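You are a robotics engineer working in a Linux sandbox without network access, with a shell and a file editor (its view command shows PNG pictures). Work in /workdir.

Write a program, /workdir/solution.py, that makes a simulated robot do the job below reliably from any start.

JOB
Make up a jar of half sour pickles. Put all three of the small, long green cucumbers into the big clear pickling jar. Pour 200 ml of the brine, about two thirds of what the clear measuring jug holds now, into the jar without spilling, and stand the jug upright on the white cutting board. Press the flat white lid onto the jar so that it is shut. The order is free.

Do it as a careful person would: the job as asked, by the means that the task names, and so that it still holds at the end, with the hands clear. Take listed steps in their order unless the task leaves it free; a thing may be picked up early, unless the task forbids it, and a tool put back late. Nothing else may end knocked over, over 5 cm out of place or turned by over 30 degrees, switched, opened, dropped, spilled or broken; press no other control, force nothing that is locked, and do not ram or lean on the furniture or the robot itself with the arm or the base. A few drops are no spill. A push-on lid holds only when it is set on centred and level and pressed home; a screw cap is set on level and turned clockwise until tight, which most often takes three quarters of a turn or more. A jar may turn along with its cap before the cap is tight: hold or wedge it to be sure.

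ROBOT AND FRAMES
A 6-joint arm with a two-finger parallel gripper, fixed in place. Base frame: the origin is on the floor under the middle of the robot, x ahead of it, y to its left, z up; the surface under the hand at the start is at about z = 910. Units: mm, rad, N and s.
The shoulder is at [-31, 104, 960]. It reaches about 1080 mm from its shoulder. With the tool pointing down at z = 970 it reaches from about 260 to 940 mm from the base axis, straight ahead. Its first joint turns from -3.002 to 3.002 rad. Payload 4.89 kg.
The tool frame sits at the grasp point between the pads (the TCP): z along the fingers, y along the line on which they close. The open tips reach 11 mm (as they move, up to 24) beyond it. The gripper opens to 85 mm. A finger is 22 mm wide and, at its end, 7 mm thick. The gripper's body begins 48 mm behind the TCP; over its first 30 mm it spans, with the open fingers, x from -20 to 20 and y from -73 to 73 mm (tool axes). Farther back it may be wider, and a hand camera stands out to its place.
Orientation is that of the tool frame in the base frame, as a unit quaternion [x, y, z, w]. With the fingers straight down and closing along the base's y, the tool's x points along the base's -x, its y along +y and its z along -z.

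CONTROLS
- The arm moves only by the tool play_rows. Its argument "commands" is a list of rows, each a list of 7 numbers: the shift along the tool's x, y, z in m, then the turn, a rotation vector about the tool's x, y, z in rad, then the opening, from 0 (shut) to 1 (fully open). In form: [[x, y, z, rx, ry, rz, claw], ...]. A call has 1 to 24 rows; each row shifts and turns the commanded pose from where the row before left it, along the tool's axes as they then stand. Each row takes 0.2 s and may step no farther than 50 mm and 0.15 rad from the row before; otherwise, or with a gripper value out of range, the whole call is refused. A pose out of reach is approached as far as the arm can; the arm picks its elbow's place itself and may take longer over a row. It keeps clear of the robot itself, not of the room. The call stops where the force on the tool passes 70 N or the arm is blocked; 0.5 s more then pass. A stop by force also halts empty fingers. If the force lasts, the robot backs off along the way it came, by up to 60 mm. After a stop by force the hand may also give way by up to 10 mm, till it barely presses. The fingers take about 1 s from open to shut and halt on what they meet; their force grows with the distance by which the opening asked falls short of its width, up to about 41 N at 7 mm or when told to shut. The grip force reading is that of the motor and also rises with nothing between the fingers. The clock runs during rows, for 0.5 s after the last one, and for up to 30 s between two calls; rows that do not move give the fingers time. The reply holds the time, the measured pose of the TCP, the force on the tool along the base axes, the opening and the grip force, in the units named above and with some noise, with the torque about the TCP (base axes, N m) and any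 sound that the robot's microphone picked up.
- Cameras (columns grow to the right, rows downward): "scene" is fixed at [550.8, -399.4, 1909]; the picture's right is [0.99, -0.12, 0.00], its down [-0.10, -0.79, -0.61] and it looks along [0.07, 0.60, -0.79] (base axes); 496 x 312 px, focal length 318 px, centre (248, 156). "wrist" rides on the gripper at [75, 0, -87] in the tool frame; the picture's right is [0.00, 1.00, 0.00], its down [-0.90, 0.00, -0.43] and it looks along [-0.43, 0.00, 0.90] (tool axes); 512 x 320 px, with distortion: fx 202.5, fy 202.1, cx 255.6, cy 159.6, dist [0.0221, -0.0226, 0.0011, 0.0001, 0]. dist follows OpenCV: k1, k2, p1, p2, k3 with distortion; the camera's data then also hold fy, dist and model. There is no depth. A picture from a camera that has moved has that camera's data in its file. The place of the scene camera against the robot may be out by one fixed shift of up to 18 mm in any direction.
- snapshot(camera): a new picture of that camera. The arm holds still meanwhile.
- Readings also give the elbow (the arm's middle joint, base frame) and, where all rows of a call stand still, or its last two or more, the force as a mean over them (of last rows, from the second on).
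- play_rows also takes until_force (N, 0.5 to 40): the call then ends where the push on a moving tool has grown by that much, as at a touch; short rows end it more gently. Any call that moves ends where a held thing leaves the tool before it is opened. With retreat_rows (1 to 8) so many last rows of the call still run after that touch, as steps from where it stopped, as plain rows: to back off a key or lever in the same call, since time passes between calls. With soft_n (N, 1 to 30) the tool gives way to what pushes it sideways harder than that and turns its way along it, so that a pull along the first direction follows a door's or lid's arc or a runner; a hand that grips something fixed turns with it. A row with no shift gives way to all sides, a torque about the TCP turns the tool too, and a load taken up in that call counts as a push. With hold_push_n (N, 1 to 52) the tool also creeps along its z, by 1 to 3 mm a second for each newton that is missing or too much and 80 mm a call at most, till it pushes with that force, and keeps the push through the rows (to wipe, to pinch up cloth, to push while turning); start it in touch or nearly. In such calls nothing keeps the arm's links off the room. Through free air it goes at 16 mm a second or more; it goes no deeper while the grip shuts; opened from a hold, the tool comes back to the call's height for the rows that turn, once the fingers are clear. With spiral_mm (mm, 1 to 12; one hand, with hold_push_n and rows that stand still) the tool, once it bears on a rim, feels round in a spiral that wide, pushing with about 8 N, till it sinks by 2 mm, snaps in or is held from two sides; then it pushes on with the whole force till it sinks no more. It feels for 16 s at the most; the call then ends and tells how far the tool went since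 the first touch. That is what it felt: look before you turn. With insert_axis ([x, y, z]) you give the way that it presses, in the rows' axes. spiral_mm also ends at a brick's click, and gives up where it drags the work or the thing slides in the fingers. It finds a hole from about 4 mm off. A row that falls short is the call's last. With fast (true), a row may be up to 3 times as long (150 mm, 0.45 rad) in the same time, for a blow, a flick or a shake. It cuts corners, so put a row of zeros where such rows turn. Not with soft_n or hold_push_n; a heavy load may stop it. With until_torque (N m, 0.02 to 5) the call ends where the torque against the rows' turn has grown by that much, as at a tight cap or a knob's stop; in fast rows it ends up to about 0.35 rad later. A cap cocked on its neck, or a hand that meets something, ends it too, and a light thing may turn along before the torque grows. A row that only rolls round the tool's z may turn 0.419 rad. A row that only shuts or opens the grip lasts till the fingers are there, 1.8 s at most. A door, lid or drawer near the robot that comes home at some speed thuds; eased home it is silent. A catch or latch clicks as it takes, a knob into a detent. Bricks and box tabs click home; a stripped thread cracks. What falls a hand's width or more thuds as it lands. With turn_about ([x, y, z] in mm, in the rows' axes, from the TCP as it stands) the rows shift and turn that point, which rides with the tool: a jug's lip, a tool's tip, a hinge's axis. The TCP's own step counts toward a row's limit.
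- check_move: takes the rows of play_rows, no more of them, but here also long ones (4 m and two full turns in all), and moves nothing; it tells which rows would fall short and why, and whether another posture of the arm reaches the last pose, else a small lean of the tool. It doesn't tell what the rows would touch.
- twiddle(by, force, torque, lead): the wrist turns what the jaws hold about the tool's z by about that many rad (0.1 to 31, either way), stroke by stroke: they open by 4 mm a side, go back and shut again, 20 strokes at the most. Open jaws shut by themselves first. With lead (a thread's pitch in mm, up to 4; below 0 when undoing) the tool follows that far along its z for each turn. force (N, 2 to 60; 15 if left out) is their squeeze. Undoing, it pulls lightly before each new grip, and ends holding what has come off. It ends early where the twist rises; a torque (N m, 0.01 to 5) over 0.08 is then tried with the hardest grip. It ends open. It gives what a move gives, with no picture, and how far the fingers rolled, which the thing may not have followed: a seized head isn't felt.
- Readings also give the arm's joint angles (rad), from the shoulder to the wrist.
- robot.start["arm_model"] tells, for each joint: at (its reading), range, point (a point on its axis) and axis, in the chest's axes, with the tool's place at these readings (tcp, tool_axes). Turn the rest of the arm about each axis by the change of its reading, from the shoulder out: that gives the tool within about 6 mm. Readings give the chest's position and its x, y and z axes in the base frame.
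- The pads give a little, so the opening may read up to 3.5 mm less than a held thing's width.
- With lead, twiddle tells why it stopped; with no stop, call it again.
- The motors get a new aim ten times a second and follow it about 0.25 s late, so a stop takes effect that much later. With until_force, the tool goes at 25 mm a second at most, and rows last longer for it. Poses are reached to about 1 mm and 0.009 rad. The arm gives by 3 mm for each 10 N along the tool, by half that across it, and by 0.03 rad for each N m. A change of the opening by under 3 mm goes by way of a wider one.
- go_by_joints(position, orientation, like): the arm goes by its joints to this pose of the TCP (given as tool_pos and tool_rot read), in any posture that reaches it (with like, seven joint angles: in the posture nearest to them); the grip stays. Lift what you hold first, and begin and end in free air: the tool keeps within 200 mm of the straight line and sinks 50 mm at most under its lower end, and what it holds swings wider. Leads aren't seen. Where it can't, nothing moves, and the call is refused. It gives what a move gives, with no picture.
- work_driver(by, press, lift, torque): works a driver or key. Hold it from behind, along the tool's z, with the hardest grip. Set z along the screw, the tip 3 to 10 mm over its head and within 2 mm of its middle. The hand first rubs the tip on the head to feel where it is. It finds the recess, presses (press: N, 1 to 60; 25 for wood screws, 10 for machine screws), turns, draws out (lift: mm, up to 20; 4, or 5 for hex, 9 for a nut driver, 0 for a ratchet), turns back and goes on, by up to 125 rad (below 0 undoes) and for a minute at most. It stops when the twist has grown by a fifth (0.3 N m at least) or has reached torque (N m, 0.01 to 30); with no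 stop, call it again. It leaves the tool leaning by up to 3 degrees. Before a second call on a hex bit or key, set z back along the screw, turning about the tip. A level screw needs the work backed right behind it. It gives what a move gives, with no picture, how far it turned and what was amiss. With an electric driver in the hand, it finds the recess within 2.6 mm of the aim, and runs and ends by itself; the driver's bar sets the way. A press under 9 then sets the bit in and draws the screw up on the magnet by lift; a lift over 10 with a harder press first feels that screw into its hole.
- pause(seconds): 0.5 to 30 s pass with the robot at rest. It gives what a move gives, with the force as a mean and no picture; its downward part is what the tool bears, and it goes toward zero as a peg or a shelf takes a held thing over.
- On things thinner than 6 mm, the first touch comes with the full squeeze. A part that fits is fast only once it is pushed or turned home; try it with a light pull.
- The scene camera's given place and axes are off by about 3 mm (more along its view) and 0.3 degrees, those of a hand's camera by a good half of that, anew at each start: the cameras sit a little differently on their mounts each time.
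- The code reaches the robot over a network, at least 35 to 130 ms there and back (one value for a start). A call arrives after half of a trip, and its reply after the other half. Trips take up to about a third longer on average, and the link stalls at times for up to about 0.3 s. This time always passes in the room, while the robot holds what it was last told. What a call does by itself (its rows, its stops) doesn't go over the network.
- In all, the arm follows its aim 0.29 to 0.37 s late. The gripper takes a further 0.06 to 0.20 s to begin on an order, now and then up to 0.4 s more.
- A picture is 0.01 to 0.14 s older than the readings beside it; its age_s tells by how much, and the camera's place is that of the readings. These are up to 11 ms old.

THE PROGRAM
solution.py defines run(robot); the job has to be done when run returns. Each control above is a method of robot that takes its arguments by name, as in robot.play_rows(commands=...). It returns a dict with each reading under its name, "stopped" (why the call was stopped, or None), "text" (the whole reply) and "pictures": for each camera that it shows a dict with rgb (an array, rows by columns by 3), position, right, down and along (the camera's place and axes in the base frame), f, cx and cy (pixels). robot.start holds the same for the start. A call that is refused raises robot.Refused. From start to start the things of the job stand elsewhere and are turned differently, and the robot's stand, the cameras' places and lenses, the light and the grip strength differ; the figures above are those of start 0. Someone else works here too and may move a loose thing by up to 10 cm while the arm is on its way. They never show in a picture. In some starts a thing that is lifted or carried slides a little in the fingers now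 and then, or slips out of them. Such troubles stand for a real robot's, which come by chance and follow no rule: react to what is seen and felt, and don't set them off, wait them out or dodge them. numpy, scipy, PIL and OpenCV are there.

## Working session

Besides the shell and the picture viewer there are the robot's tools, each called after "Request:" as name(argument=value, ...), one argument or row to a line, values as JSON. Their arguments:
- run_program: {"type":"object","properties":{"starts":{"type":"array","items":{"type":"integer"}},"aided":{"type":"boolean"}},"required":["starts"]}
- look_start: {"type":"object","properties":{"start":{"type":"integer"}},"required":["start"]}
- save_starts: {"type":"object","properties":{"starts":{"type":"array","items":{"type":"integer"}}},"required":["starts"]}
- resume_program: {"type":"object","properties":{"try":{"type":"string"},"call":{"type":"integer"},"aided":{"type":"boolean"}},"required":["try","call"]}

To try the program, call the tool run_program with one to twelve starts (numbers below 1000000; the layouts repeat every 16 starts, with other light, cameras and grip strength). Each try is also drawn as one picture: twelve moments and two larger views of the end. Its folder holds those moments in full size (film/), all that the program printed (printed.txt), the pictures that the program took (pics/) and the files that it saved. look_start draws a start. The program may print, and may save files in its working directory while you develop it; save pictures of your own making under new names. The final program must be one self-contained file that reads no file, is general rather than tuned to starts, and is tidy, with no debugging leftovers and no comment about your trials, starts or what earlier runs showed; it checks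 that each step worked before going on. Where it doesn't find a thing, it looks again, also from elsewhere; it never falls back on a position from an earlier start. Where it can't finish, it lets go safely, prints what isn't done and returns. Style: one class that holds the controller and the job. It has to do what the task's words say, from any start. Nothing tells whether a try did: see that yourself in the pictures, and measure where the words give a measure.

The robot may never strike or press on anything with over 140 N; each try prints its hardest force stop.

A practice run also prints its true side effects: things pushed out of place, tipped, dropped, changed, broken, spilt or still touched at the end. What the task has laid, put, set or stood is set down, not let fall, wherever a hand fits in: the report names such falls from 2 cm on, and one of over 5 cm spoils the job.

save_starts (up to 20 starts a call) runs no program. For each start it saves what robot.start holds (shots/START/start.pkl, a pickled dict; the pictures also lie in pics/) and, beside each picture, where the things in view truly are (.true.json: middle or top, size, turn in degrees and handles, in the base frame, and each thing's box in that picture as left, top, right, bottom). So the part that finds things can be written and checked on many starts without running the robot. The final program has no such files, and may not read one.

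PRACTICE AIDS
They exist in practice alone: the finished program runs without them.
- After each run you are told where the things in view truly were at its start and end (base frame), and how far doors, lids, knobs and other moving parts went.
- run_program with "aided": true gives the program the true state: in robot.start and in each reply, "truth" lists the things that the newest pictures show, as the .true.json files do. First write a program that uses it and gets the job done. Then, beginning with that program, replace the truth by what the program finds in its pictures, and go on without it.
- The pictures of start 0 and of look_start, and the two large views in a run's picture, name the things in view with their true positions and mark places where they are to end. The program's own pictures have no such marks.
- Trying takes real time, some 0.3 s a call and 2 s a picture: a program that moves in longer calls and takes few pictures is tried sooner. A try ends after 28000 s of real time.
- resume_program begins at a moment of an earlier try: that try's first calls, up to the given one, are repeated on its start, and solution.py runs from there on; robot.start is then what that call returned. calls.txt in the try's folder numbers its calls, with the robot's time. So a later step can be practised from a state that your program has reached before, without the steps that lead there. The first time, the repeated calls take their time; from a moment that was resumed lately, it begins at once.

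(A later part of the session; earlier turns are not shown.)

```bash
cd /workdir && ls && cat src/00_head.py src/10_motion.py src/20_look.py
```

```text
__pycache__
dev_base.py
e1.py
e10.py
e2.py
e3.py
e4.py
e5.py
e6.py
e7.py
e8.py
e9.py
geo.py
mk.sh
mock.py
pics
runs
sheet.py
shots
solution.py
src
start0
v
xlib.py
"""Makes up a jar of half sour pickles: cucumbers in, 200 ml of brine, jug on the board, lid on.

Lengths are in mm, forces in N, and all places are in the robot's base frame.
"""
import itertools

import cv2
import numpy as np
from scipy import ndimage, optimize
from scipy.spatial.transform import Rotation

UP = np.array([0.0, 0.0, 1.0])

# The arm and the hand.
SHOULDER = np.array([60.0, 0.0, 960.0])
UPPER_ARM, FOREARM, WRIST_SIDE, WRIST_LINK, HAND = 425.0, 392.0, 134.0, 100.0, 242.1
JOINT_LOW = np.array([-2.9, -1.55, 0.2, -1.05, -2.85, -2.98])
JOINT_HIGH = np.array([2.9, 1.85, 2.75, 4.66, 2.85, 2.98])
OPENING = 85.0
CAMERA_AT = np.array([75.0, 0.0, -87.0])
CAMERA_LEAN = 0.4443

# The things of the job. Heights are taken from the surface they stand on.
COUNTER_Z = 910.0
BOARD_Z = 920.0
JAR_HEIGHT, JAR_BEAD, JAR_BODY = 190.0, 57.5, 76.0
JUG_HEIGHT, JUG_RIM, JUG_SPOUT, JUG_GRIP = 145.0, 58.5, 71.0, 95.0
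LID_RADIUS, LID_HEIGHT = 62.5, 12.0

# Space to keep out of, as boxes (along, into, up) about the middle of the cutting board.
FAR = 5000.0
KEEP_OUT = np.array([
    [[-FAR, -440, 0], [FAR, FAR, COUNTER_Z]],        # counter
    [[-FAR, -450, 0], [FAR, FAR, 830]],              # drawers and their handles
    [[930, -FAR, 0], [FAR, FAR, FAR]],               # side wall
    [[-25, 105, 1390], [FAR, FAR, FAR]],             # wall cabinet
    [[260, 185, 0], [FAR, FAR, 1130]],               # appliances
    [[740, 185, 0], [FAR, FAR, FAR]],                # blender
    [[-FAR, 250, 0], [FAR, FAR, 1150]],              # groceries
    [[-FAR, 165, 0], [FAR, FAR, 955]],               # small things behind the board
    [[-300, -170, 0], [-205, FAR, 985]],             # paper towels
    [[-FAR, -120, 0], [-300, FAR, 1040]],            # bowl
], float)


def unit(vector):
    vector = np.asarray(vector, float)
    return vector / np.linalg.norm(vector)


def heading(angle):
    """The level unit vector at this angle from the base's x."""
    return np.array([np.cos(angle), np.sin(angle), 0.0])


def bearing(vector):
    return float(np.arctan2(vector[1], vector[0]))


def wrap(angle):
    return (angle + np.pi) % (2 * np.pi) - np.pi


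def at_height(point, z):
    return np.array([point[0], point[1], z], float)


def apart(a, b):
    """The level distance between two places."""
    return float(np.hypot(a[0] - b[0], a[1] - b[1]))


def turn(axis, angle):
    return Rotation.from_rotvec(unit(axis) * angle).as_matrix()


def tool_axes(z, y):
    """The tool's orientation with the fingers along z, closing as nearly along y as can be."""
    z = unit(z)
    y = unit(y - z * np.dot(y, z))
    return np.column_stack([np.cross(y, z), y, z])


def between(a, b, share):
    """The pose at this share of the straight way from pose a to pose b."""
    twist = Rotation.from_matrix(a[1].T @ b[1]).as_rotvec()
    return a[0] + share * (b[0] - a[0]), a[1] @ Rotation.from_rotvec(share * twist).as_matrix()


class PickleJob:
    """The controller, the eyes and the job."""

    def __init__(self, robot):
        self.robot = robot
        self.random = np.random.default_rng(0)
        self.claw = 1.0
        self.board = self.along = self.into = None
        self.jar = self.jug = self.spout = self.lid = None
        self.load = np.zeros((0, 4))
        self.note(robot.start)

    # ------------------------------------------------------------------ the arm's geometry

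    @staticmethod
    def joints_for(pos, rot, hand=1):
        """The six joint angles for a pose, or None. hand (1 or -1) picks the wrist's posture."""
        wrist = pos - HAND * rot[:, 2] - SHOULDER
        radius = np.hypot(wrist[0], wrist[1])
        if radius < WRIST_SIDE + 40:
            return None
        pan = bearing(wrist) - np.arcsin(WRIST_SIDE / radius)
        out, side = heading(pan), heading(pan + np.pi / 2)
        yaw = hand * np.arccos(np.clip(rot[:, 2] @ side, -1, 1))
        pitch = np.arctan2(-hand * rot[:, 2] @ out, -hand * rot[2, 2])
        link = out * np.cos(pitch) - UP * np.sin(pitch)
        reach, rise = (wrist - WRIST_LINK * link) @ out, wrist[2] - WRIST_LINK * link[2]
        bend = (reach ** 2 + rise ** 2 - UPPER_ARM ** 2 - FOREARM ** 2) / (2 * UPPER_ARM * FOREARM)
        if abs(bend) > 1:
            return None
        elbow = np.arccos(bend)
        lift = np.arctan2(reach, rise) - np.arctan2(FOREARM * np.sin(elbow), UPPER_ARM + FOREARM * bend)
        flex = (lift + elbow - pitch + 1.33) % (2 * np.pi) - 1.33
        roll = np.arctan2(rot[:, 1] @ link, -rot[:, 0] @ link)
        joints = np.array([pan, lift, elbow, flex, yaw, roll])
        return joints if np.all((joints > JOINT_LOW) & (joints < JOINT_HIGH)) else None

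    @staticmethod
    def chain(joints):
        """For rows of joint angles: the TCP, the tool's axes, and balls that cover the arm."""
        pan, lift, elbow, flex, yaw, roll = np.atleast_2d(joints).T[:, :, None]
        out = np.hstack([np.cos(pan), np.sin(pan), 0 * pan])
        side = np.cross(UP, out)
        knee = SHOULDER + UPPER_ARM * (out * np.sin(lift) + UP * np.cos(lift))
        cuff = knee + FOREARM * (out * np.sin(lift + elbow) + UP * np.cos(lift + elbow))
        pitch = lift + elbow - flex
        link = out * np.cos(pitch) - UP * np.sin(pitch)
        wrist = cuff + WRIST_SIDE * side + WRIST_LINK * link
        z = side * np.cos(yaw) - (UP * np.cos(pitch) + out * np.sin(pitch)) * np.sin(yaw)
        x = -link * np.cos(roll) - np.cross(z, link) * np.sin(roll)
        balls = [(SHOULDER + s * (knee - SHOULDER) + 138 * side, 62) for s in np.linspace(0, 1, 7)]
        balls += [(knee + s * (cuff - knee) + 7 * side, 62 - 15 * s) for s in np.linspace(0, 1, 8)]
        balls += [(cuff + s * side, 52) for s in (-25, 60)]
        balls += [(wrist + s * link, 52) for s in (-125, -75, -25, 25)]
        balls += [(wrist + s * z, 48) for s in (-25, 35, 75)]
        centres, radii = zip(*balls)
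        rot = np.stack([x, np.cross(z, x), z], axis=2)
        return wrist + HAND * z, rot, np.stack(centres, axis=1), np.array(radii, float)

    def hand_balls(self, width, fingers):
        """Balls (x, y, z, radius) in the tool frame that cover the hand and what it holds."""
        balls = [[0, 0, -125, 42], [0, 0, -90, 40], [82, 0, -100, 30], [55, 0, -125, 22], [-50, 0, -115, 32]]
        for sign in (-1, 1):
            balls += [[0, sign * 50, -72, 22], [0, sign * (22 + 0.4 * width), -42, 20]]
            if fingers:
                balls += [[0, sign * (4 + width / 2), z, 12] for z in (-15, 0, 12 - 0.13 * width)]
        return np.vstack([balls, self.load]) if fingers else np.array(balls, float)

    def posts(self, ignore):
        """The upright cylinders (x, y, top, radius) of the things that stand about."""
        posts = [[0, 0, 850, 225], [SHOULDER[0], 0, 1030, 70]]
        if self.jar is not None and "jar" not in ignore:
            posts.append([*self.jar[:2], self.jar[2] + JAR_HEIGHT, JAR_BEAD + 5])
            posts.append([*self.jar[:2], self.jar[2] + JAR_HEIGHT - 42, JAR_BODY])
        if self.jug is not None and "jug" not in ignore:
            top = self.jug[2] + JUG_HEIGHT
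            posts.append([*self.jug[:2], top, JUG_RIM + 3])
            posts.append([*(self.jug + 50 * heading(self.spout))[:2], top, 23])
            posts.append([*(self.jug - 80 * heading(self.spout))[:2], top, 24])
        if self.lid is not None and "lid" not in ignore:
            posts.append([*self.lid[:2], self.lid[2] + LID_HEIGHT, LID_RADIUS])
        return np.array(posts, float)

    def gaps(self, centres, radii, ignore=()):
        """How far each ball keeps from the room and the things in it."""
        posts = self.posts(ignore)
        beside = np.linalg.norm(centres[..., None, :2] - posts[:, :2], axis=-1) - posts[:, 3]
        outside = [np.stack([beside, centres[..., None, 2] - posts[:, 2], 0 * beside - FAR], axis=-1)]
        if self.board is not None:
            local = (centres - at_height(self.board, 0)) @ np.column_stack([self.along, self.into, UP])
            outside.append(np.maximum(KEEP_OUT[:, 0] - local[..., None, :], local[..., None, :] - KEEP_OUT[:, 1]))
        outside = np.concatenate(outside, axis=-2)
        distance = np.linalg.norm(np.maximum(outside, 0), axis=-1) + np.minimum(outside.max(axis=-1), 0)
        return distance.min(axis=-1) - radii

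    def clearance(self, joints, width=None, ignore=(), fingers=True):
        """For rows of joint angles: the least gap between robot and surroundings, or hand and arm."""
        pos, rot, arm, arm_radii = self.chain(joints)
        hand = self.hand_balls(self.claw * OPENING if width is None else width, fingers)
        centres = pos[:, None] + np.einsum("nij,kj->nki", rot, hand[:, :3])
        own = np.linalg.norm(centres[:, :, None] - arm[:, None, :16], axis=-1) - hand[:, 3, None] - arm_radii[:16]
        return np.minimum.reduce([self.gaps(arm[:, 3:], arm_radii[3:]).min(axis=1),
                                  self.gaps(centres, hand[:, 3], ignore).min(axis=1), own.min(axis=(1, 2))])

    def room_along(self, poses, **how):
        """The least clearance on straight ways through these poses; -inf if the arm cannot follow."""
        dense = [poses[0]]
        for a, b in zip(poses, poses[1:]):
            steps = self.steps_between(a, b, 35, 0.2)
            dense += [between(a, b, k / steps) for k in range(1, steps + 1)]
        joints = []
        for pose in dense:
            joints.append(self.joints_for(*pose))
            if joints[-1] is None or (len(joints) > 1 and np.abs(joints[-1] - joints[-2]).max() > 0.8):
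                return -np.inf
        return float(self.clearance(np.array(joints), **how).min())

    @staticmethod
    def steps_between(a, b, stride, swing):
        angle = np.arccos(np.clip((np.trace(a[1].T @ b[1]) - 1) / 2, -1, 1))
        return int(max(1, np.ceil(np.linalg.norm(b[0] - a[0]) / stride), np.ceil(angle / swing)))

    # ------------------------------------------------------------------ moving

    def note(self, reply):
        self.reply = reply
        self.pos = np.array(reply["tool_pos"], float)
        self.rot = Rotation.from_quat(reply["tool_rot"]).as_matrix()
        self.joints = np.delete(np.array(reply["joint angles"], float), 2)
        self.width = float(reply["grip_width"])
        return reply

    @property
    def pose(self):
        return self.pos, self.rot

    def follow(self, poses, stride=40.0, swing=0.12, **options):
        """Goes straight from pose to pose. Returns why it was stopped, or None."""
        rows, last = [], self.pose
        for pose in poses:
            steps, first = self.steps_between(last, pose, stride, swing), last
            for k in range(1, steps + 1):
                pos, rot = between(first, pose, k / steps)
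                twist = Rotation.from_matrix(last[1].T @ rot).as_rotvec()
                rows.append([*map(float, last[1].T @ (pos - last[0]) / 1000), *map(float, twist), self.claw])
                last = pos, rot
        for k in range(0, len(rows), 24):
            if self.note(self.robot.play_rows(commands=rows[k:k + 24], **options))["stopped"]:
                return self.reply["stopped"]
        return None

    def move(self, pos, rot=None, exact=False, **options):
        """Goes straight to a pose; with exact, it makes up for what it missed."""
        goal = np.array(pos, float), self.rot if rot is None else rot
        stopped = self.follow([goal], **options)
        for _ in range(2 if exact else 0):
            if stopped or self.steps_between(self.pose, goal, 0.7, 0.005) == 1:
                break
            stopped = self.follow([goal], stride=5)
        return stopped

    def set_width(self, width):
        self.claw = float(np.clip(width / OPENING, 0, 1))
        self.note(self.robot.play_rows(commands=[[0, 0, 0, 0, 0, 0, self.claw]]))

    def weigh(self, seconds):
        """The load that the hand bears, as a mean over some seconds."""
        return -float(self.note(self.robot.pause(seconds=seconds))["mean force"][2])

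    def plan(self, goal, margin=25.0):
        """Joint angles at the corners of a free way from here to the goal, or None."""
        ends = np.array([self.joints, goal])
        room = np.minimum(self.clearance(ends) - 2, margin)

        def spaced(corners):
            legs = [np.linspace(a, b, 2 + int(np.abs(b - a).max() / 0.06))[1:] for a, b in zip(corners, corners[1:])]
            return np.vstack(legs)

        def free(corners):
            way = spaced(corners)
            need = np.minimum(room + 100 * np.abs(way[:, None] - ends).max(axis=2), margin).min(axis=1)
            return all(np.all(self.clearance(way[k::4]) >= need[k::4]) for k in range(min(4, len(way))))

        if free(ends):
            return ends
        spread = np.array([0.3, 0.4, 0.4, 0.6, 0.5, 0.4])
        for scale, stops in ((0.4, 1), (0.5, 2), (1.0, 1), (1.0, 2), (1.6, 2), (1.6, 3)):
            shares = np.sort(self.random.random((150, stops, 1)), axis=1)
            vias = ends[0] + shares * (ends[1] - ends[0]) + scale * spread * self.random.normal(size=(150, stops, 6))
            vias = np.clip(vias - [0, 0.25 * scale, 0, 0, 0, 0], JOINT_LOW, JOINT_HIGH)
            ways = [np.vstack([ends[0], via, ends[1]]) for via in vias if self.clearance(via).min() > margin]
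            for way in sorted(ways, key=lambda way: np.linalg.norm(np.diff(way, axis=0) / spread, axis=1).sum()):
                if free(way):
                    return way
        return None

    def travel(self, goal, exact=False, pace=1.0):
        """Goes to these joint angles by a way that keeps clear of everything."""
        for _ in range(3):
            way = None if goal is None else self.plan(goal)
            if way is None:
                raise RuntimeError("there is no free way for the arm")
            poses = []
            for a, b in zip(way, way[1:]):
                places, axes = self.chain(np.linspace(a, b, 12))[:2]
                legs = zip(zip(places, axes), zip(places[1:], axes[1:]))
                rows = sum(self.steps_between(p, q, 0.44 * pace, 0.0013 * pace) for p, q in legs) / 100
                count = int(np.ceil(1.1 * max(rows, np.abs(b - a).max() / (0.14 * pace))))
                poses += list(zip(*self.chain(np.linspace(a, b, count + 1)[1:])[:2]))
            if self.follow(poses, stride=49, swing=0.148):
                raise RuntimeError("the arm met something on its way")
            if np.abs(self.joints - goal).max() < 0.15:
                if exact:
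                    self.move(*poses[-1], exact=True)
                return
        raise RuntimeError("the arm does not reach its goal")

    # ------------------------------------------------------------------ looking

    def picture(self):
        return self.robot.snapshot(camera="wrist")["pictures"]["wrist"]

    @staticmethod
    def aimed(eye, point, top):
        """The tool's pose with the camera at eye and point clear above the fingers in its picture."""
        sight = unit(point - eye)
        top = unit(top - sight * np.dot(top, sight))
        lean = CAMERA_LEAN - 0.2
        z = sight * np.cos(lean) + top * np.sin(lean)
        rot = tool_axes(z, np.cross(z, top))
        return eye - rot @ CAMERA_AT, rot

    def look_at(self, point, distance, others=()):
        """A picture of a point from about this far, as steep as can be and unlike the other pictures."""
        choices = []
        taken = [unit(other["position"] - point) for other in others]
        sights = [UP] + [UP * np.cos(lean) + heading(angle) * np.sin(lean)
                         for lean in (0.2, 0.4, 0.6, 0.8) for angle in np.arange(12) * np.pi / 6]
        for sight, angle in itertools.product(sights, np.arange(12) * np.pi / 6):
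            pose = self.aimed(point + distance * sight, point, heading(angle))
            joints = self.joints_for(*pose)
            if joints is not None and joints[4] > 0.4 and all(sight @ other < np.cos(0.27) for other in taken):
                choices.append((np.arccos(sight[2]) + 0.15 * np.linalg.norm(joints - self.joints), joints))
        for _, joints in sorted(choices, key=lambda choice: choice[0]):
            if self.clearance(joints)[0] > 35:
                self.travel(joints)
                return self.picture()
        raise RuntimeError("there is no place to look from")

    def overview(self):
        """Pictures of the whole counter from high above its front."""
        pictures = []
        for angle in (1.05, 0.65, 0.25, -0.1):
            eye = at_height(SHOULDER + 480 * heading(angle), 1400)
            pose = self.aimed(eye, at_height(SHOULDER + 720 * heading(angle), COUNTER_Z), -heading(angle))
            self.travel(self.joints_for(*pose))
            pictures.append(self.picture())
        return pictures
```

```bash
cd /workdir && cat dev_base.py e10.py mock.py geo.py mk.sh sheet.py
```

```text
class Dev(PickleJob):
    def note(self, reply):
        if reply.get('truth'): self.truth=reply['truth']
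        return super().note(reply)
    def snap(self,cam='wrist'):
        d=self.robot.snapshot(camera=cam)
        if d.get('truth'): self.truth=d['truth']
        return d['pictures'][cam]
    def things(self,name): return [t for t in self.truth if name in t['name']]
    def show(self,tag=''):
        d=self.reply; extra=[l for l in d['text'].split('\n') if l.split(':')[0] not in ('time','tool_pos','tool_rot','wrist_force','torque','grip_width','finger_force','joint angles','elbow','chest position','chest axes',"joints allow a turn about the tool's z of",'truth')]
        print(tag,'t',d['time'],'p',d['tool_pos'],'F',d['wrist_force'],'T',d['torque'],'w',d['grip_width'],d['finger_force'],'q',np.round(self.joints,2).tolist(),extra)
    def from_truth(self):
        for t in [t for t in self.things('cutting board') if 'top' in t]:
            self.board=np.array(t['top']); self.along=heading(np.radians(t['yaw'])); self.into=np.cross(UP,self.along)
        for t in self.things('pickling jar'): self.jar=at_height(t['centre'],t['foot_top_z'][0])
        for t in self.things('jug'):
            self.spout=np.radians(t['yaw'])+np.pi; self.jug=at_height(t['centre'],t['foot_top_z'][0])+14*heading(self.spout)
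        for t in self.things('lid'): self.lid=at_height(t['centre'],t['foot_top_z'][0])
    def dev_pick_lid(s,bite=14):
        V=s.into; U=s.along; edge=-434
        R=tool_axes(-UP,-U)
        s.set_width(70); s.travel(at_height(s.board+555*U-280*V,1130),R); s.snap(); s.from_truth()
        s.move(s.lid+80*V+60*UP,R,exact=True); s.move(s.lid+80*V+19*UP,R,exact=True)
        want=s.lid+V*((s.board-s.lid)@V+edge+14)
        s.move(want+62.8*V+19*UP,R,stride=6); s.move(s.pos+10*V); s.move(s.pos+90*UP-50*V); s.snap(); s.from_truth()
        d=turn(UP,.35)@V
        R=tool_axes(d,UP); P=s.lid+6*UP-d*(62.5+23-bite)
        s.set_width(36); s.travel(P-60*d,R,exact=True); s.move(P,R,stride=8,exact=True); s.set_width(0); s.lid=None
    def rep(s,tag):
        s.snap(); t=s.things('lid')[0]; print(tag,s.reply['time'],s.width,s.reply['finger_force'],t['tilt'],(s.rot.T@(t['centre']-s.pos)).round(1),s.reply['stopped'] or '',flush=True)
def run(robot):
    import pickle
    s=Dev(robot); truth=s.truth
    data={'over':s.overview()}
    s.from_truth(); s.snap(); s.from_truth()
    def tr(): 
        s.snap('scene'); s.from_truth(); return dict(jar=s.jar,jug=s.jug,spout=s.spout,lid=s.lid,board=s.board,cuc=s.things('cucumber'))
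    data['t0']=tr()
    for name,h,d in (('jug',145,230),('jar',190,220)):
        v=[]
        for k in range(3): v.append(s.look_at(getattr(s,name)+h*UP,d,v))
        data[name]=v
    data['board']=[s.look_at(s.board,330)]
    data['lid']=[s.look_at(at_height(s.board+555*s.along-360*s.into,910),260)]
    s.snap(); data['t1']=tr()
    pickle.dump(data,open('data.pkl','wb'))
"""A kinematic stand-in for the robot, to check plans offline."""
import numpy as np, pickle, json
from scipy.spatial.transform import Rotation
class Mock:
    class Refused(Exception): pass
    def __init__(s,J,i):
        s.J=J; s.start=pickle.load(open(f'shots/{i}/start.pkl','rb')); s.start['truth']=json.load(open(f'shots/{i}/pics/000_scene.true.json'))['things']
        s.p=np.array(s.start['tool_pos']); s.R=Rotation.from_quat(s.start['tool_rot']).as_matrix(); s.q=np.delete(s.start['joint angles'],2); s.t=0; s.w=85
    def reply(s):
        return {'tool_pos':s.p,'tool_rot':Rotation.from_matrix(s.R).as_quat(),'joint angles':np.insert(s.q,2,0),'grip_width':s.w,'finger_force':0,'stopped':None,'time':s.t,'text':'','mean force':[0,0,0],'wrist_force':[0,0,0],'torque':[0,0,0]}
    def play_rows(s,commands,**k):
        for r in commands:
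            assert np.linalg.norm(r[:3])<=.05 and np.linalg.norm(r[3:6])<=.15
            s.p=s.p+s.R@r[:3]*1000; s.R=s.R@Rotation.from_rotvec(r[3:6]).as_matrix(); s.t+=.2; s.w=r[6]*85
            qs=[q for q in (s.J.joints_for(s.p,s.R,h) for h in (1,-1)) if q is not None]
            if qs: s.q=min(qs,key=lambda q:np.abs(q-s.q).max())
        s.t+=.7; return s.reply()
    def pause(s,seconds): s.t+=seconds; return s.reply()
    def snapshot(s,camera):
        return {'pictures':{camera:{'position':s.p+s.R@[75,0,-87]}}}
import numpy as np, cv2, json, pickle
S=np.sqrt(.5)
U=np.array([S,-S,0]); V=np.array([S,S,0]); Z=np.array([0,0,1.])
def load(png):
    c=json.load(open(png[:-4]+'.json')); c={k:(np.array(v) if isinstance(v,list) else v) for k,v in c.items()}
    c['rgb']=cv2.imread(png)[:,:,::-1].copy(); return c
def project(c,P):
    P=np.asarray(P,float); d=P-c['position']
    z=d@c['along']; x=d@c['right']/z; y=d@c['down']/z
    if 'dist' in c:
        k1,k2,p1,p2,k3=c['dist']; r=x*x+y*y; s=1+k1*r+k2*r*r+k3*r**3
        x,y=x*s+2*p1*x*y+p2*(r+2*x*x), y*s+p1*(r+2*y*y)+2*p2*x*y
    return np.stack([c['cx']+c['f']*x,c['cy']+c.get('fy',c['f'])*y],-1)
def ray(c,px):
    px=np.asarray(px,float); x=(px[...,0]-c['cx'])/c['f']; y=(px[...,1]-c['cy'])/c.get('fy',c['f'])
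    if 'dist' in c:
        k1,k2,p1,p2,k3=c['dist']; x0,y0=x,y
        for _ in range(8):
            r=x*x+y*y; s=1+k1*r+k2*r*r+k3*r**3
            x,y=(x0-2*p1*x*y-p2*(r+2*x*x))/s,(y0-p1*(r+2*y*y)-2*p2*x*y)/s
    return x[...,None]*c['right']+y[...,None]*c['down']+c['along']
def onplane(c,px,z):
    r=ray(c,px); return c['position']+r*((z-c['position'][2])/r[...,2])[...,None]
def ortho(c,z,u0,u1,v0,v1,res):
    u,v=np.meshgrid(np.arange(u0,u1,res),np.arange(v1,v0,-res))
    P=u[...,None]*U+v[...,None]*V+z*Z
    m=project(c,P).astype(np.float32)
    return cv2.remap(c['rgb'],m[...,0],m[...,1],cv2.INTER_CUBIC)
def plane(c,O,A,B,a0,a1,b0,b1,res,grid=10):
    a,b=np.meshgrid(np.arange(a0,a1,res),np.arange(b1,b0,-res))
    m=project(c,O+a[...,None]*A+b[...,None]*B).astype(np.float32)
    o=cv2.remap(c['rgb'],m[...,0],m[...,1],cv2.INTER_CUBIC)
    if grid:
        for x in np.arange(np.ceil(a0/grid)*grid,a1,grid):
            for y in np.arange(np.ceil(b0/grid)*grid,b1,grid):
                cv2.circle(o,(int(round((x-a0)/res)),int(round((b1-y)/res))),2 if x%50==0 and y%50==0 else 1,(0,255,255) if x or y else (255,0,0),-1)
    return o
def save(name,rows):
    cv2.imwrite(name,np.vstack([np.hstack(r) for r in rows])[:,:,::-1])
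def board_of(i):
    t=json.load(open(f'shots/{i}/pics/000_scene.true.json'))['things']
    return np.array([x for x in t if 'board' in x['name']][0]['top'])
def tri(obs):
    A=np.zeros((3,3));b=np.zeros(3);L=[]
    for i,px in obs:
        c=load(f'shots/{i}/pics/000_scene.png'); r=ray(c,np.array(px)/2-.25); r/=np.linalg.norm(r)
        o=c['position']-board_of(i)*[1,1,0]; M=np.eye(3)-np.outer(r,r); A+=M; b+=M@o; L.append((M,o))
    X=np.linalg.solve(A,b); return np.round([X@U,X@V,X[2]]),[round(np.linalg.norm(M@(X-o))) for M,o in L]
#!/bin/bash
cat src/*.py dev_base.py "$@" > solution.py; python3 -m py_compile solution.py
import sys,cv2,numpy as np,glob
def sheet(files,out,cols=3,scale=1.0):
    ims=[]
    for f in files:
        im=cv2.imread(f); im=cv2.resize(im,(int(512*scale),int(320*scale)),interpolation=cv2.INTER_CUBIC)
        cv2.putText(im,f.split('/')[-1][:9],(3,14),0,.5,(0,255,255),1); ims.append(im)
    while len(ims)%cols: ims.append(np.zeros_like(ims[0]))
    cv2.imwrite(out,np.vstack([np.hstack(ims[i:i+cols]) for i in range(0,len(ims),cols)]))
if __name__=='__main__':
    sheet(sys.argv[3:],'v/s.png',int(sys.argv[1]),float(sys.argv[2]))
```

Request:
run_program(
  starts=[16,17,18,19,20,21,22,23],
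  aided=true,
)

```text
start 16: the program ran to its end; ended at 33 s after 28 calls; force stops 0; side effects: none; picture: runs/020_start16/film.png
truly, at the start (base frame, mm): pickling cucumber middle [475.0, 602.0, 935.0], turned -129.0 degrees; pickling jar middle [791.0, 315.0, 1005.0], turned 65.0 degrees; pickling cucumber middle [410.0, 728.0, 934.0], turned 11.0 degrees; pickling cucumber middle [526.0, 477.0, 934.0], turned 40.0 degrees; measuring jug middle [929.0, 50.0, 982.0], turned 109.0 degrees; cutting board top [466.0, 593.0, 920.0], turned -45.0 degrees
truly, at the end (base frame, mm): pickling cucumber middle [475.0, 602.0, 935.0], turned -129.0 degrees; pickling jar middle [791.0, 315.0, 1005.0], turned 65.0 degrees; pickling cucumber middle [410.0, 728.0, 934.0], turned 11.0 degrees; measuring jug middle [929.0, 50.0, 982.0], turned 109.0 degrees; jar lid middle [622.0, -42.0, 916.0], turned -45.0 degrees; bowl cupboard drawer middle [802.0, -11.0, 786.0], slid to 0.0 (shut 0.0, open 475.0)
truly, parts that move: bowl cupboard drawer slides from 0 (shut) to 475 (open) mm: 0 at the start, 0 to 0 on the way, 0 at the end; blender speed dial turns from 0 (shut) to 120 (open) degrees: 0 at the start, 0 to 0 on the way, 0 at the end; toaster lever slides from 0 (shut) to 48 (open) mm: -0 at the start, -0 to -0 on the way, -0 at the end; box flap turns from 0 (shut) to 150 (open) degrees: -0 at the start, -0 to -0 on the way, -0 at the end; cancel button slides from 0 (shut) to 2 (open) mm: -0 at the start, -0 to -0 on the way, -0 at the end; browning dial turns from 0 (shut) to 250 (open) degrees: 0 at the start, 0 to 0 on the way, 0 at the end

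start 17: the program ran to its end; ended at 33 s after 28 calls; force stops 0; side effects: none; picture: runs/020_start17/film.png
truly, at the start (base frame, mm): pickling cucumber middle [440.0, 637.0, 935.0], turned -129.0 degrees; pickling jar middle [626.0, 373.0, 1005.0], turned 48.0 degrees; pickling cucumber middle [312.0, 679.0, 934.0], turned 18.0 degrees; pickling cucumber middle [519.0, 558.0, 934.0], turned -90.0 degrees; measuring jug middle [697.0, 185.0, 982.0], turned 34.0 degrees; cutting board top [431.0, 629.0, 920.0], turned -45.0 degrees
truly, at the end (base frame, mm): pickling cucumber middle [440.0, 637.0, 935.0], turned -129.0 degrees; pickling jar middle [626.0, 373.0, 1005.0], turned 48.0 degrees; pickling cucumber middle [312.0, 679.0, 934.0], turned 18.0 degrees; pickling cucumber middle [519.0, 558.0, 934.0], turned -90.0 degrees; measuring jug middle [697.0, 185.0, 982.0], turned 34.0 degrees; cutting board top [431.0, 629.0, 920.0], turned -45.0 degrees; jar lid middle [587.0, -7.0, 916.0], turned -45.0 degrees
truly, parts that move: cancel button slides from 0 (shut) to 2 (open) mm: -0 at the start, -0 to -0 on the way, -0 at the end; browning dial turns from 0 (shut) to 250 (open) degrees: 0 at the start, 0 to 0 on the way, 0 at the end; toaster lever slides from 0 (shut) to 48 (open) mm: -0 at the start, -0 to -0 on the way, -0 at the end; box flap turns from 0 (shut) to 150 (open) degrees: -0 at the start, -0 to -0 on the way, -0 at the end

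start 18: the program ran to its end; ended at 36 s after 28 calls; force stops 0; side effects: none; picture: runs/020_start18/film.png
truly, at the start (base frame, mm): pickling cucumber middle [439.0, 637.0, 935.0], turned -129.0 degrees; pickling jar middle [630.0, 258.0, 1005.0], turned 117.0 degrees; pickling cucumber middle [427.0, 509.0, 934.0], turned 93.0 degrees; pickling cucumber middle [499.0, 730.0, 934.0], turned -47.0 degrees; measuring jug middle [924.0, 232.0, 982.0], turned -66.0 degrees; cutting board top [430.0, 629.0, 920.0], turned -45.0 degrees
truly, at the end (base frame, mm): pickling cucumber middle [439.0, 637.0, 935.0], turned -129.0 degrees; pickling jar middle [630.0, 258.0, 1005.0], turned 117.0 degrees; pickling cucumber middle [427.0, 509.0, 934.0], turned 93.0 degrees; pickling cucumber middle [499.0, 730.0, 934.0], turned -47.0 degrees; measuring jug middle [924.0, 232.0, 982.0], turned -66.0 degrees; cutting board top [430.0, 629.0, 920.0], turned -45.0 degrees; jar lid middle [587.0, -7.0, 916.0], turned -45.0 degrees; bowl cupboard drawer middle [767.0, 25.0, 786.0], slid to 0.0 (shut 0.0, open 475.0); blender plug middle [845.0, -265.0, 1060.0], turned -135.0 degrees
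truly, parts that move: cancel button slides from 0 (shut) to 2 (open) mm: -0 at the start, -0 to -0 on the way, -0 at the end; blender speed dial turns from 0 (shut) to 120 (open) degrees: 0 at the start, 0 to 0 on the way, 0 at the end; browning dial turns from 0 (shut) to 250 (open) degrees: 0 at the start, 0 to 0 on the way, 0 at the end; bowl cupboard drawer slides from 0 (shut) to 475 (open) mm: 0 at the start, 0 to 0 on the way, 0 at the end

start 19: the program ran to its end; ended at 33 s after 28 calls; force stops 0; side effects: none; picture: runs/020_start19/film.png
truly, at the start (base frame, mm): pickling cucumber middle [546.0, 672.0, 935.0], turned -129.0 degrees; pickling jar middle [756.0, 390.0, 1005.0], turned 144.0 degrees; pickling cucumber middle [415.0, 727.0, 934.0], turned -15.0 degrees; pickling cucumber middle [573.0, 472.0, 934.0], turned -95.0 degrees; measuring jug middle [839.0, 177.0, 982.0], turned 165.0 degrees; cutting board top [536.0, 664.0, 920.0], turned -45.0 degrees
truly, at the end (base frame, mm): pickling cucumber middle [546.0, 672.0, 935.0], turned -129.0 degrees; pickling jar middle [756.0, 390.0, 1005.0], turned 144.0 degrees; pickling cucumber middle [415.0, 727.0, 934.0], turned -15.0 degrees; measuring jug middle [839.0, 177.0, 982.0], turned 165.0 degrees; cutting board top [536.0, 664.0, 920.0], turned -45.0 degrees; jar lid middle [693.0, 29.0, 916.0], turned -45.0 degrees
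truly, parts that move: cancel button slides from 0 (shut) to 2 (open) mm: -0 at the start, -0 to -0 on the way, -0 at the end; browning dial turns from 0 (shut) to 250 (open) degrees: 0 at the start, 0 to 0 on the way, 0 at the end; bowl cupboard drawer slides from 0 (shut) to 475 (open) mm: 0 at the start, 0 to 0 on the way, 0 at the end; toaster lever slides from 0 (shut) to 48 (open) mm: -0 at the start, -0 to -0 on the way, -0 at the end; box flap turns from 0 (shut) to 150 (open) degrees: -0 at the start, -0 to -0 on the way, -0 at the end

start 20: the program ran to its end; ended at 32 s after 28 calls; force stops 0; side effects: none; picture: runs/020_start20/film.png
truly, at the start (base frame, mm): pickling cucumber middle [475.0, 672.0, 935.0], turned -129.0 degrees; pickling jar middle [621.0, 280.0, 1005.0], turned -135.0 degrees; pickling cucumber middle [562.0, 599.0, 934.0], turned 73.0 degrees; pickling cucumber middle [398.0, 554.0, 934.0], turned 128.0 degrees; measuring jug middle [729.0, 431.0, 982.0], turned 149.0 degrees; cutting board top [466.0, 664.0, 920.0], turned -45.0 degrees
truly, at the end (base frame, mm): pickling cucumber middle [475.0, 672.0, 935.0], turned -129.0 degrees; pickling jar middle [621.0, 280.0, 1005.0], turned -135.0 degrees; pickling cucumber middle [562.0, 599.0, 934.0], turned 73.0 degrees; pickling cucumber middle [398.0, 554.0, 934.0], turned 128.0 degrees; measuring jug middle [729.0, 431.0, 982.0], turned 149.0 degrees; cutting board top [466.0, 664.0, 920.0], turned -45.0 degrees; jar lid middle [622.0, 29.0, 916.0], turned -45.0 degrees; blender plug middle [880.0, -229.0, 1060.0], turned -135.0 degrees; bowl cupboard drawer middle [802.0, 60.0, 786.0], slid to 0.0 (shut 0.0, open 475.0)
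truly, parts that move: cancel button slides from 0 (shut) to 2 (open) mm: -0 at the start, -0 to -0 on the way, -0 at the end; toaster lever slides from 0 (shut) to 48 (open) mm: -0 at the start, -0 to -0 on the way, -0 at the end; box flap turns from 0 (shut) to 150 (open) degrees: -0 at the start, -0 to -0 on the way, -0 at the end; browning dial turns from 0 (shut) to 250 (open) degrees: 0 at the start, 0 to 0 on the way, 0 at the end; bowl cupboard drawer slides from 0 (shut) to 475 (open) mm: 0 at the start, 0 to 0 on the way, 0 at the end

start 21: the program ran to its end; ended at 32 s after 28 calls; force stops 0; side effects: none; picture: runs/020_start21/film.png
truly, at the start (base frame, mm): pickling cucumber middle [546.0, 672.0, 935.0], turned -129.0 degrees; pickling jar middle [786.0, 453.0, 1005.0], turned -50.0 degrees; pickling cucumber middle [510.0, 524.0, 934.0], turned 95.0 degrees; pickling cucumber middle [634.0, 628.0, 934.0], turned 40.0 degrees; measuring jug middle [753.0, 227.0, 982.0], turned 168.0 degrees; cutting board top [536.0, 664.0, 920.0], turned -45.0 degrees
truly, at the end (base frame, mm): pickling cucumber middle [546.0, 672.0, 935.0], turned -129.0 degrees; pickling jar middle [786.0, 453.0, 1005.0], turned -50.0 degrees; pickling cucumber middle [510.0, 524.0, 934.0], turned 95.0 degrees; pickling cucumber middle [634.0, 628.0, 934.0], turned 40.0 degrees; measuring jug middle [753.0, 227.0, 982.0], turned 168.0 degrees; cutting board top [536.0, 664.0, 920.0], turned -45.0 degrees; jar lid middle [693.0, 29.0, 916.0], turned -45.0 degrees; blender plug middle [951.0, -229.0, 1060.0], turned -135.0 degrees
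truly, parts that move: bowl cupboard drawer slides from 0 (shut) to 475 (open) mm: 0 at the start, 0 to 0 on the way, 0 at the end; cancel button slides from 0 (shut) to 2 (open) mm: -0 at the start, -0 to -0 on the way, -0 at the end; toaster lever slides from 0 (shut) to 48 (open) mm: -0 at the start, -0 to -0 on the way, -0 at the end; browning dial turns from 0 (shut) to 250 (open) degrees: 0 at the start, 0 to 0 on the way, 0 at the end

start 22: the program ran to its end; ended at 36 s after 28 calls; force stops 0; side effects: none; picture: runs/020_start22/film.png
truly, at the start (base frame, mm): pickling cucumber middle [546.0, 602.0, 935.0], turned -129.0 degrees; pickling jar middle [727.0, 186.0, 1005.0], turned -126.0 degrees; pickling cucumber middle [460.0, 692.0, 934.0], turned 57.0 degrees; pickling cucumber middle [516.0, 475.0, 934.0], turned -159.0 degrees; measuring jug middle [920.0, 334.0, 982.0], turned 39.0 degrees; cutting board top [536.0, 593.0, 920.0], turned -45.0 degrees
truly, at the end (base frame, mm): pickling cucumber middle [546.0, 602.0, 935.0], turned -129.0 degrees; pickling jar middle [727.0, 186.0, 1005.0], turned -126.0 degrees; pickling cucumber middle [460.0, 692.0, 934.0], turned 57.0 degrees; pickling cucumber middle [516.0, 475.0, 934.0], turned -159.0 degrees; measuring jug middle [920.0, 334.0, 982.0], turned 39.0 degrees; cutting board top [536.0, 593.0, 920.0], turned -45.0 degrees; jar lid middle [693.0, -42.0, 916.0], turned -45.0 degrees; blender plug middle [951.0, -300.0, 1060.0], turned -135.0 degrees
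truly, parts that move: cancel button slides from 0 (shut) to 2 (open) mm: -0 at the start, -0 to -0 on the way, -0 at the end; browning dial turns from 0 (shut) to 250 (open) degrees: 0 at the start, 0 to 0 on the way, 0 at the end; toaster lever slides from 0 (shut) to 48 (open) mm: -0 at the start, -0 to -0 on the way, -0 at the end; box flap turns from 0 (shut) to 150 (open) degrees: -0 at the start, -0 to -0 on the way, -0 at the end

start 23: the program ran to its end; ended at 33 s after 28 calls; force stops 0; side effects: none; picture: runs/020_start23/film.png
truly, at the start (base frame, mm): pickling cucumber middle [439.0, 637.0, 935.0], turned -129.0 degrees; pickling jar middle [753.0, 356.0, 1005.0], turned -52.0 degrees; pickling cucumber middle [399.0, 717.0, 934.0], turned 79.0 degrees; pickling cucumber middle [393.0, 535.0, 934.0], turned 88.0 degrees; measuring jug middle [901.0, 78.0, 982.0], turned 106.0 degrees; cutting board top [430.0, 629.0, 920.0], turned -45.0 degrees; jar lid middle [587.0, -7.0, 916.0], turned -45.0 degrees
truly, at the end (base frame, mm): pickling cucumber middle [439.0, 637.0, 935.0], turned -129.0 degrees; pickling jar middle [753.0, 356.0, 1005.0], turned -52.0 degrees; pickling cucumber middle [399.0, 717.0, 934.0], turned 79.0 degrees; pickling cucumber middle [393.0, 535.0, 934.0], turned 88.0 degrees; measuring jug middle [901.0, 78.0, 982.0], turned 106.0 degrees; cutting board top [430.0, 629.0, 920.0], turned -45.0 degrees; jar lid middle [587.0, -7.0, 916.0], turned -45.0 degrees
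truly, parts that move: blender speed dial turns from 0 (shut) to 120 (open) degrees: 0 at the start, 0 to 0 on the way, 0 at the end; toaster lever slides from 0 (shut) to 48 (open) mm: -0 at the start, -0 to -0 on the way, -0 at the end; cancel button slides from 0 (shut) to 2 (open) mm: -0 at the start, -0 to -0 on the way, -0 at the end; browning dial turns from 0 (shut) to 250 (open) degrees: 0 at the start, 0 to 0 on the way, 0 at the end; box flap turns from 0 (shut) to 150 (open) degrees: -0 at the start, -0 to -0 on the way, -0 at the end
```

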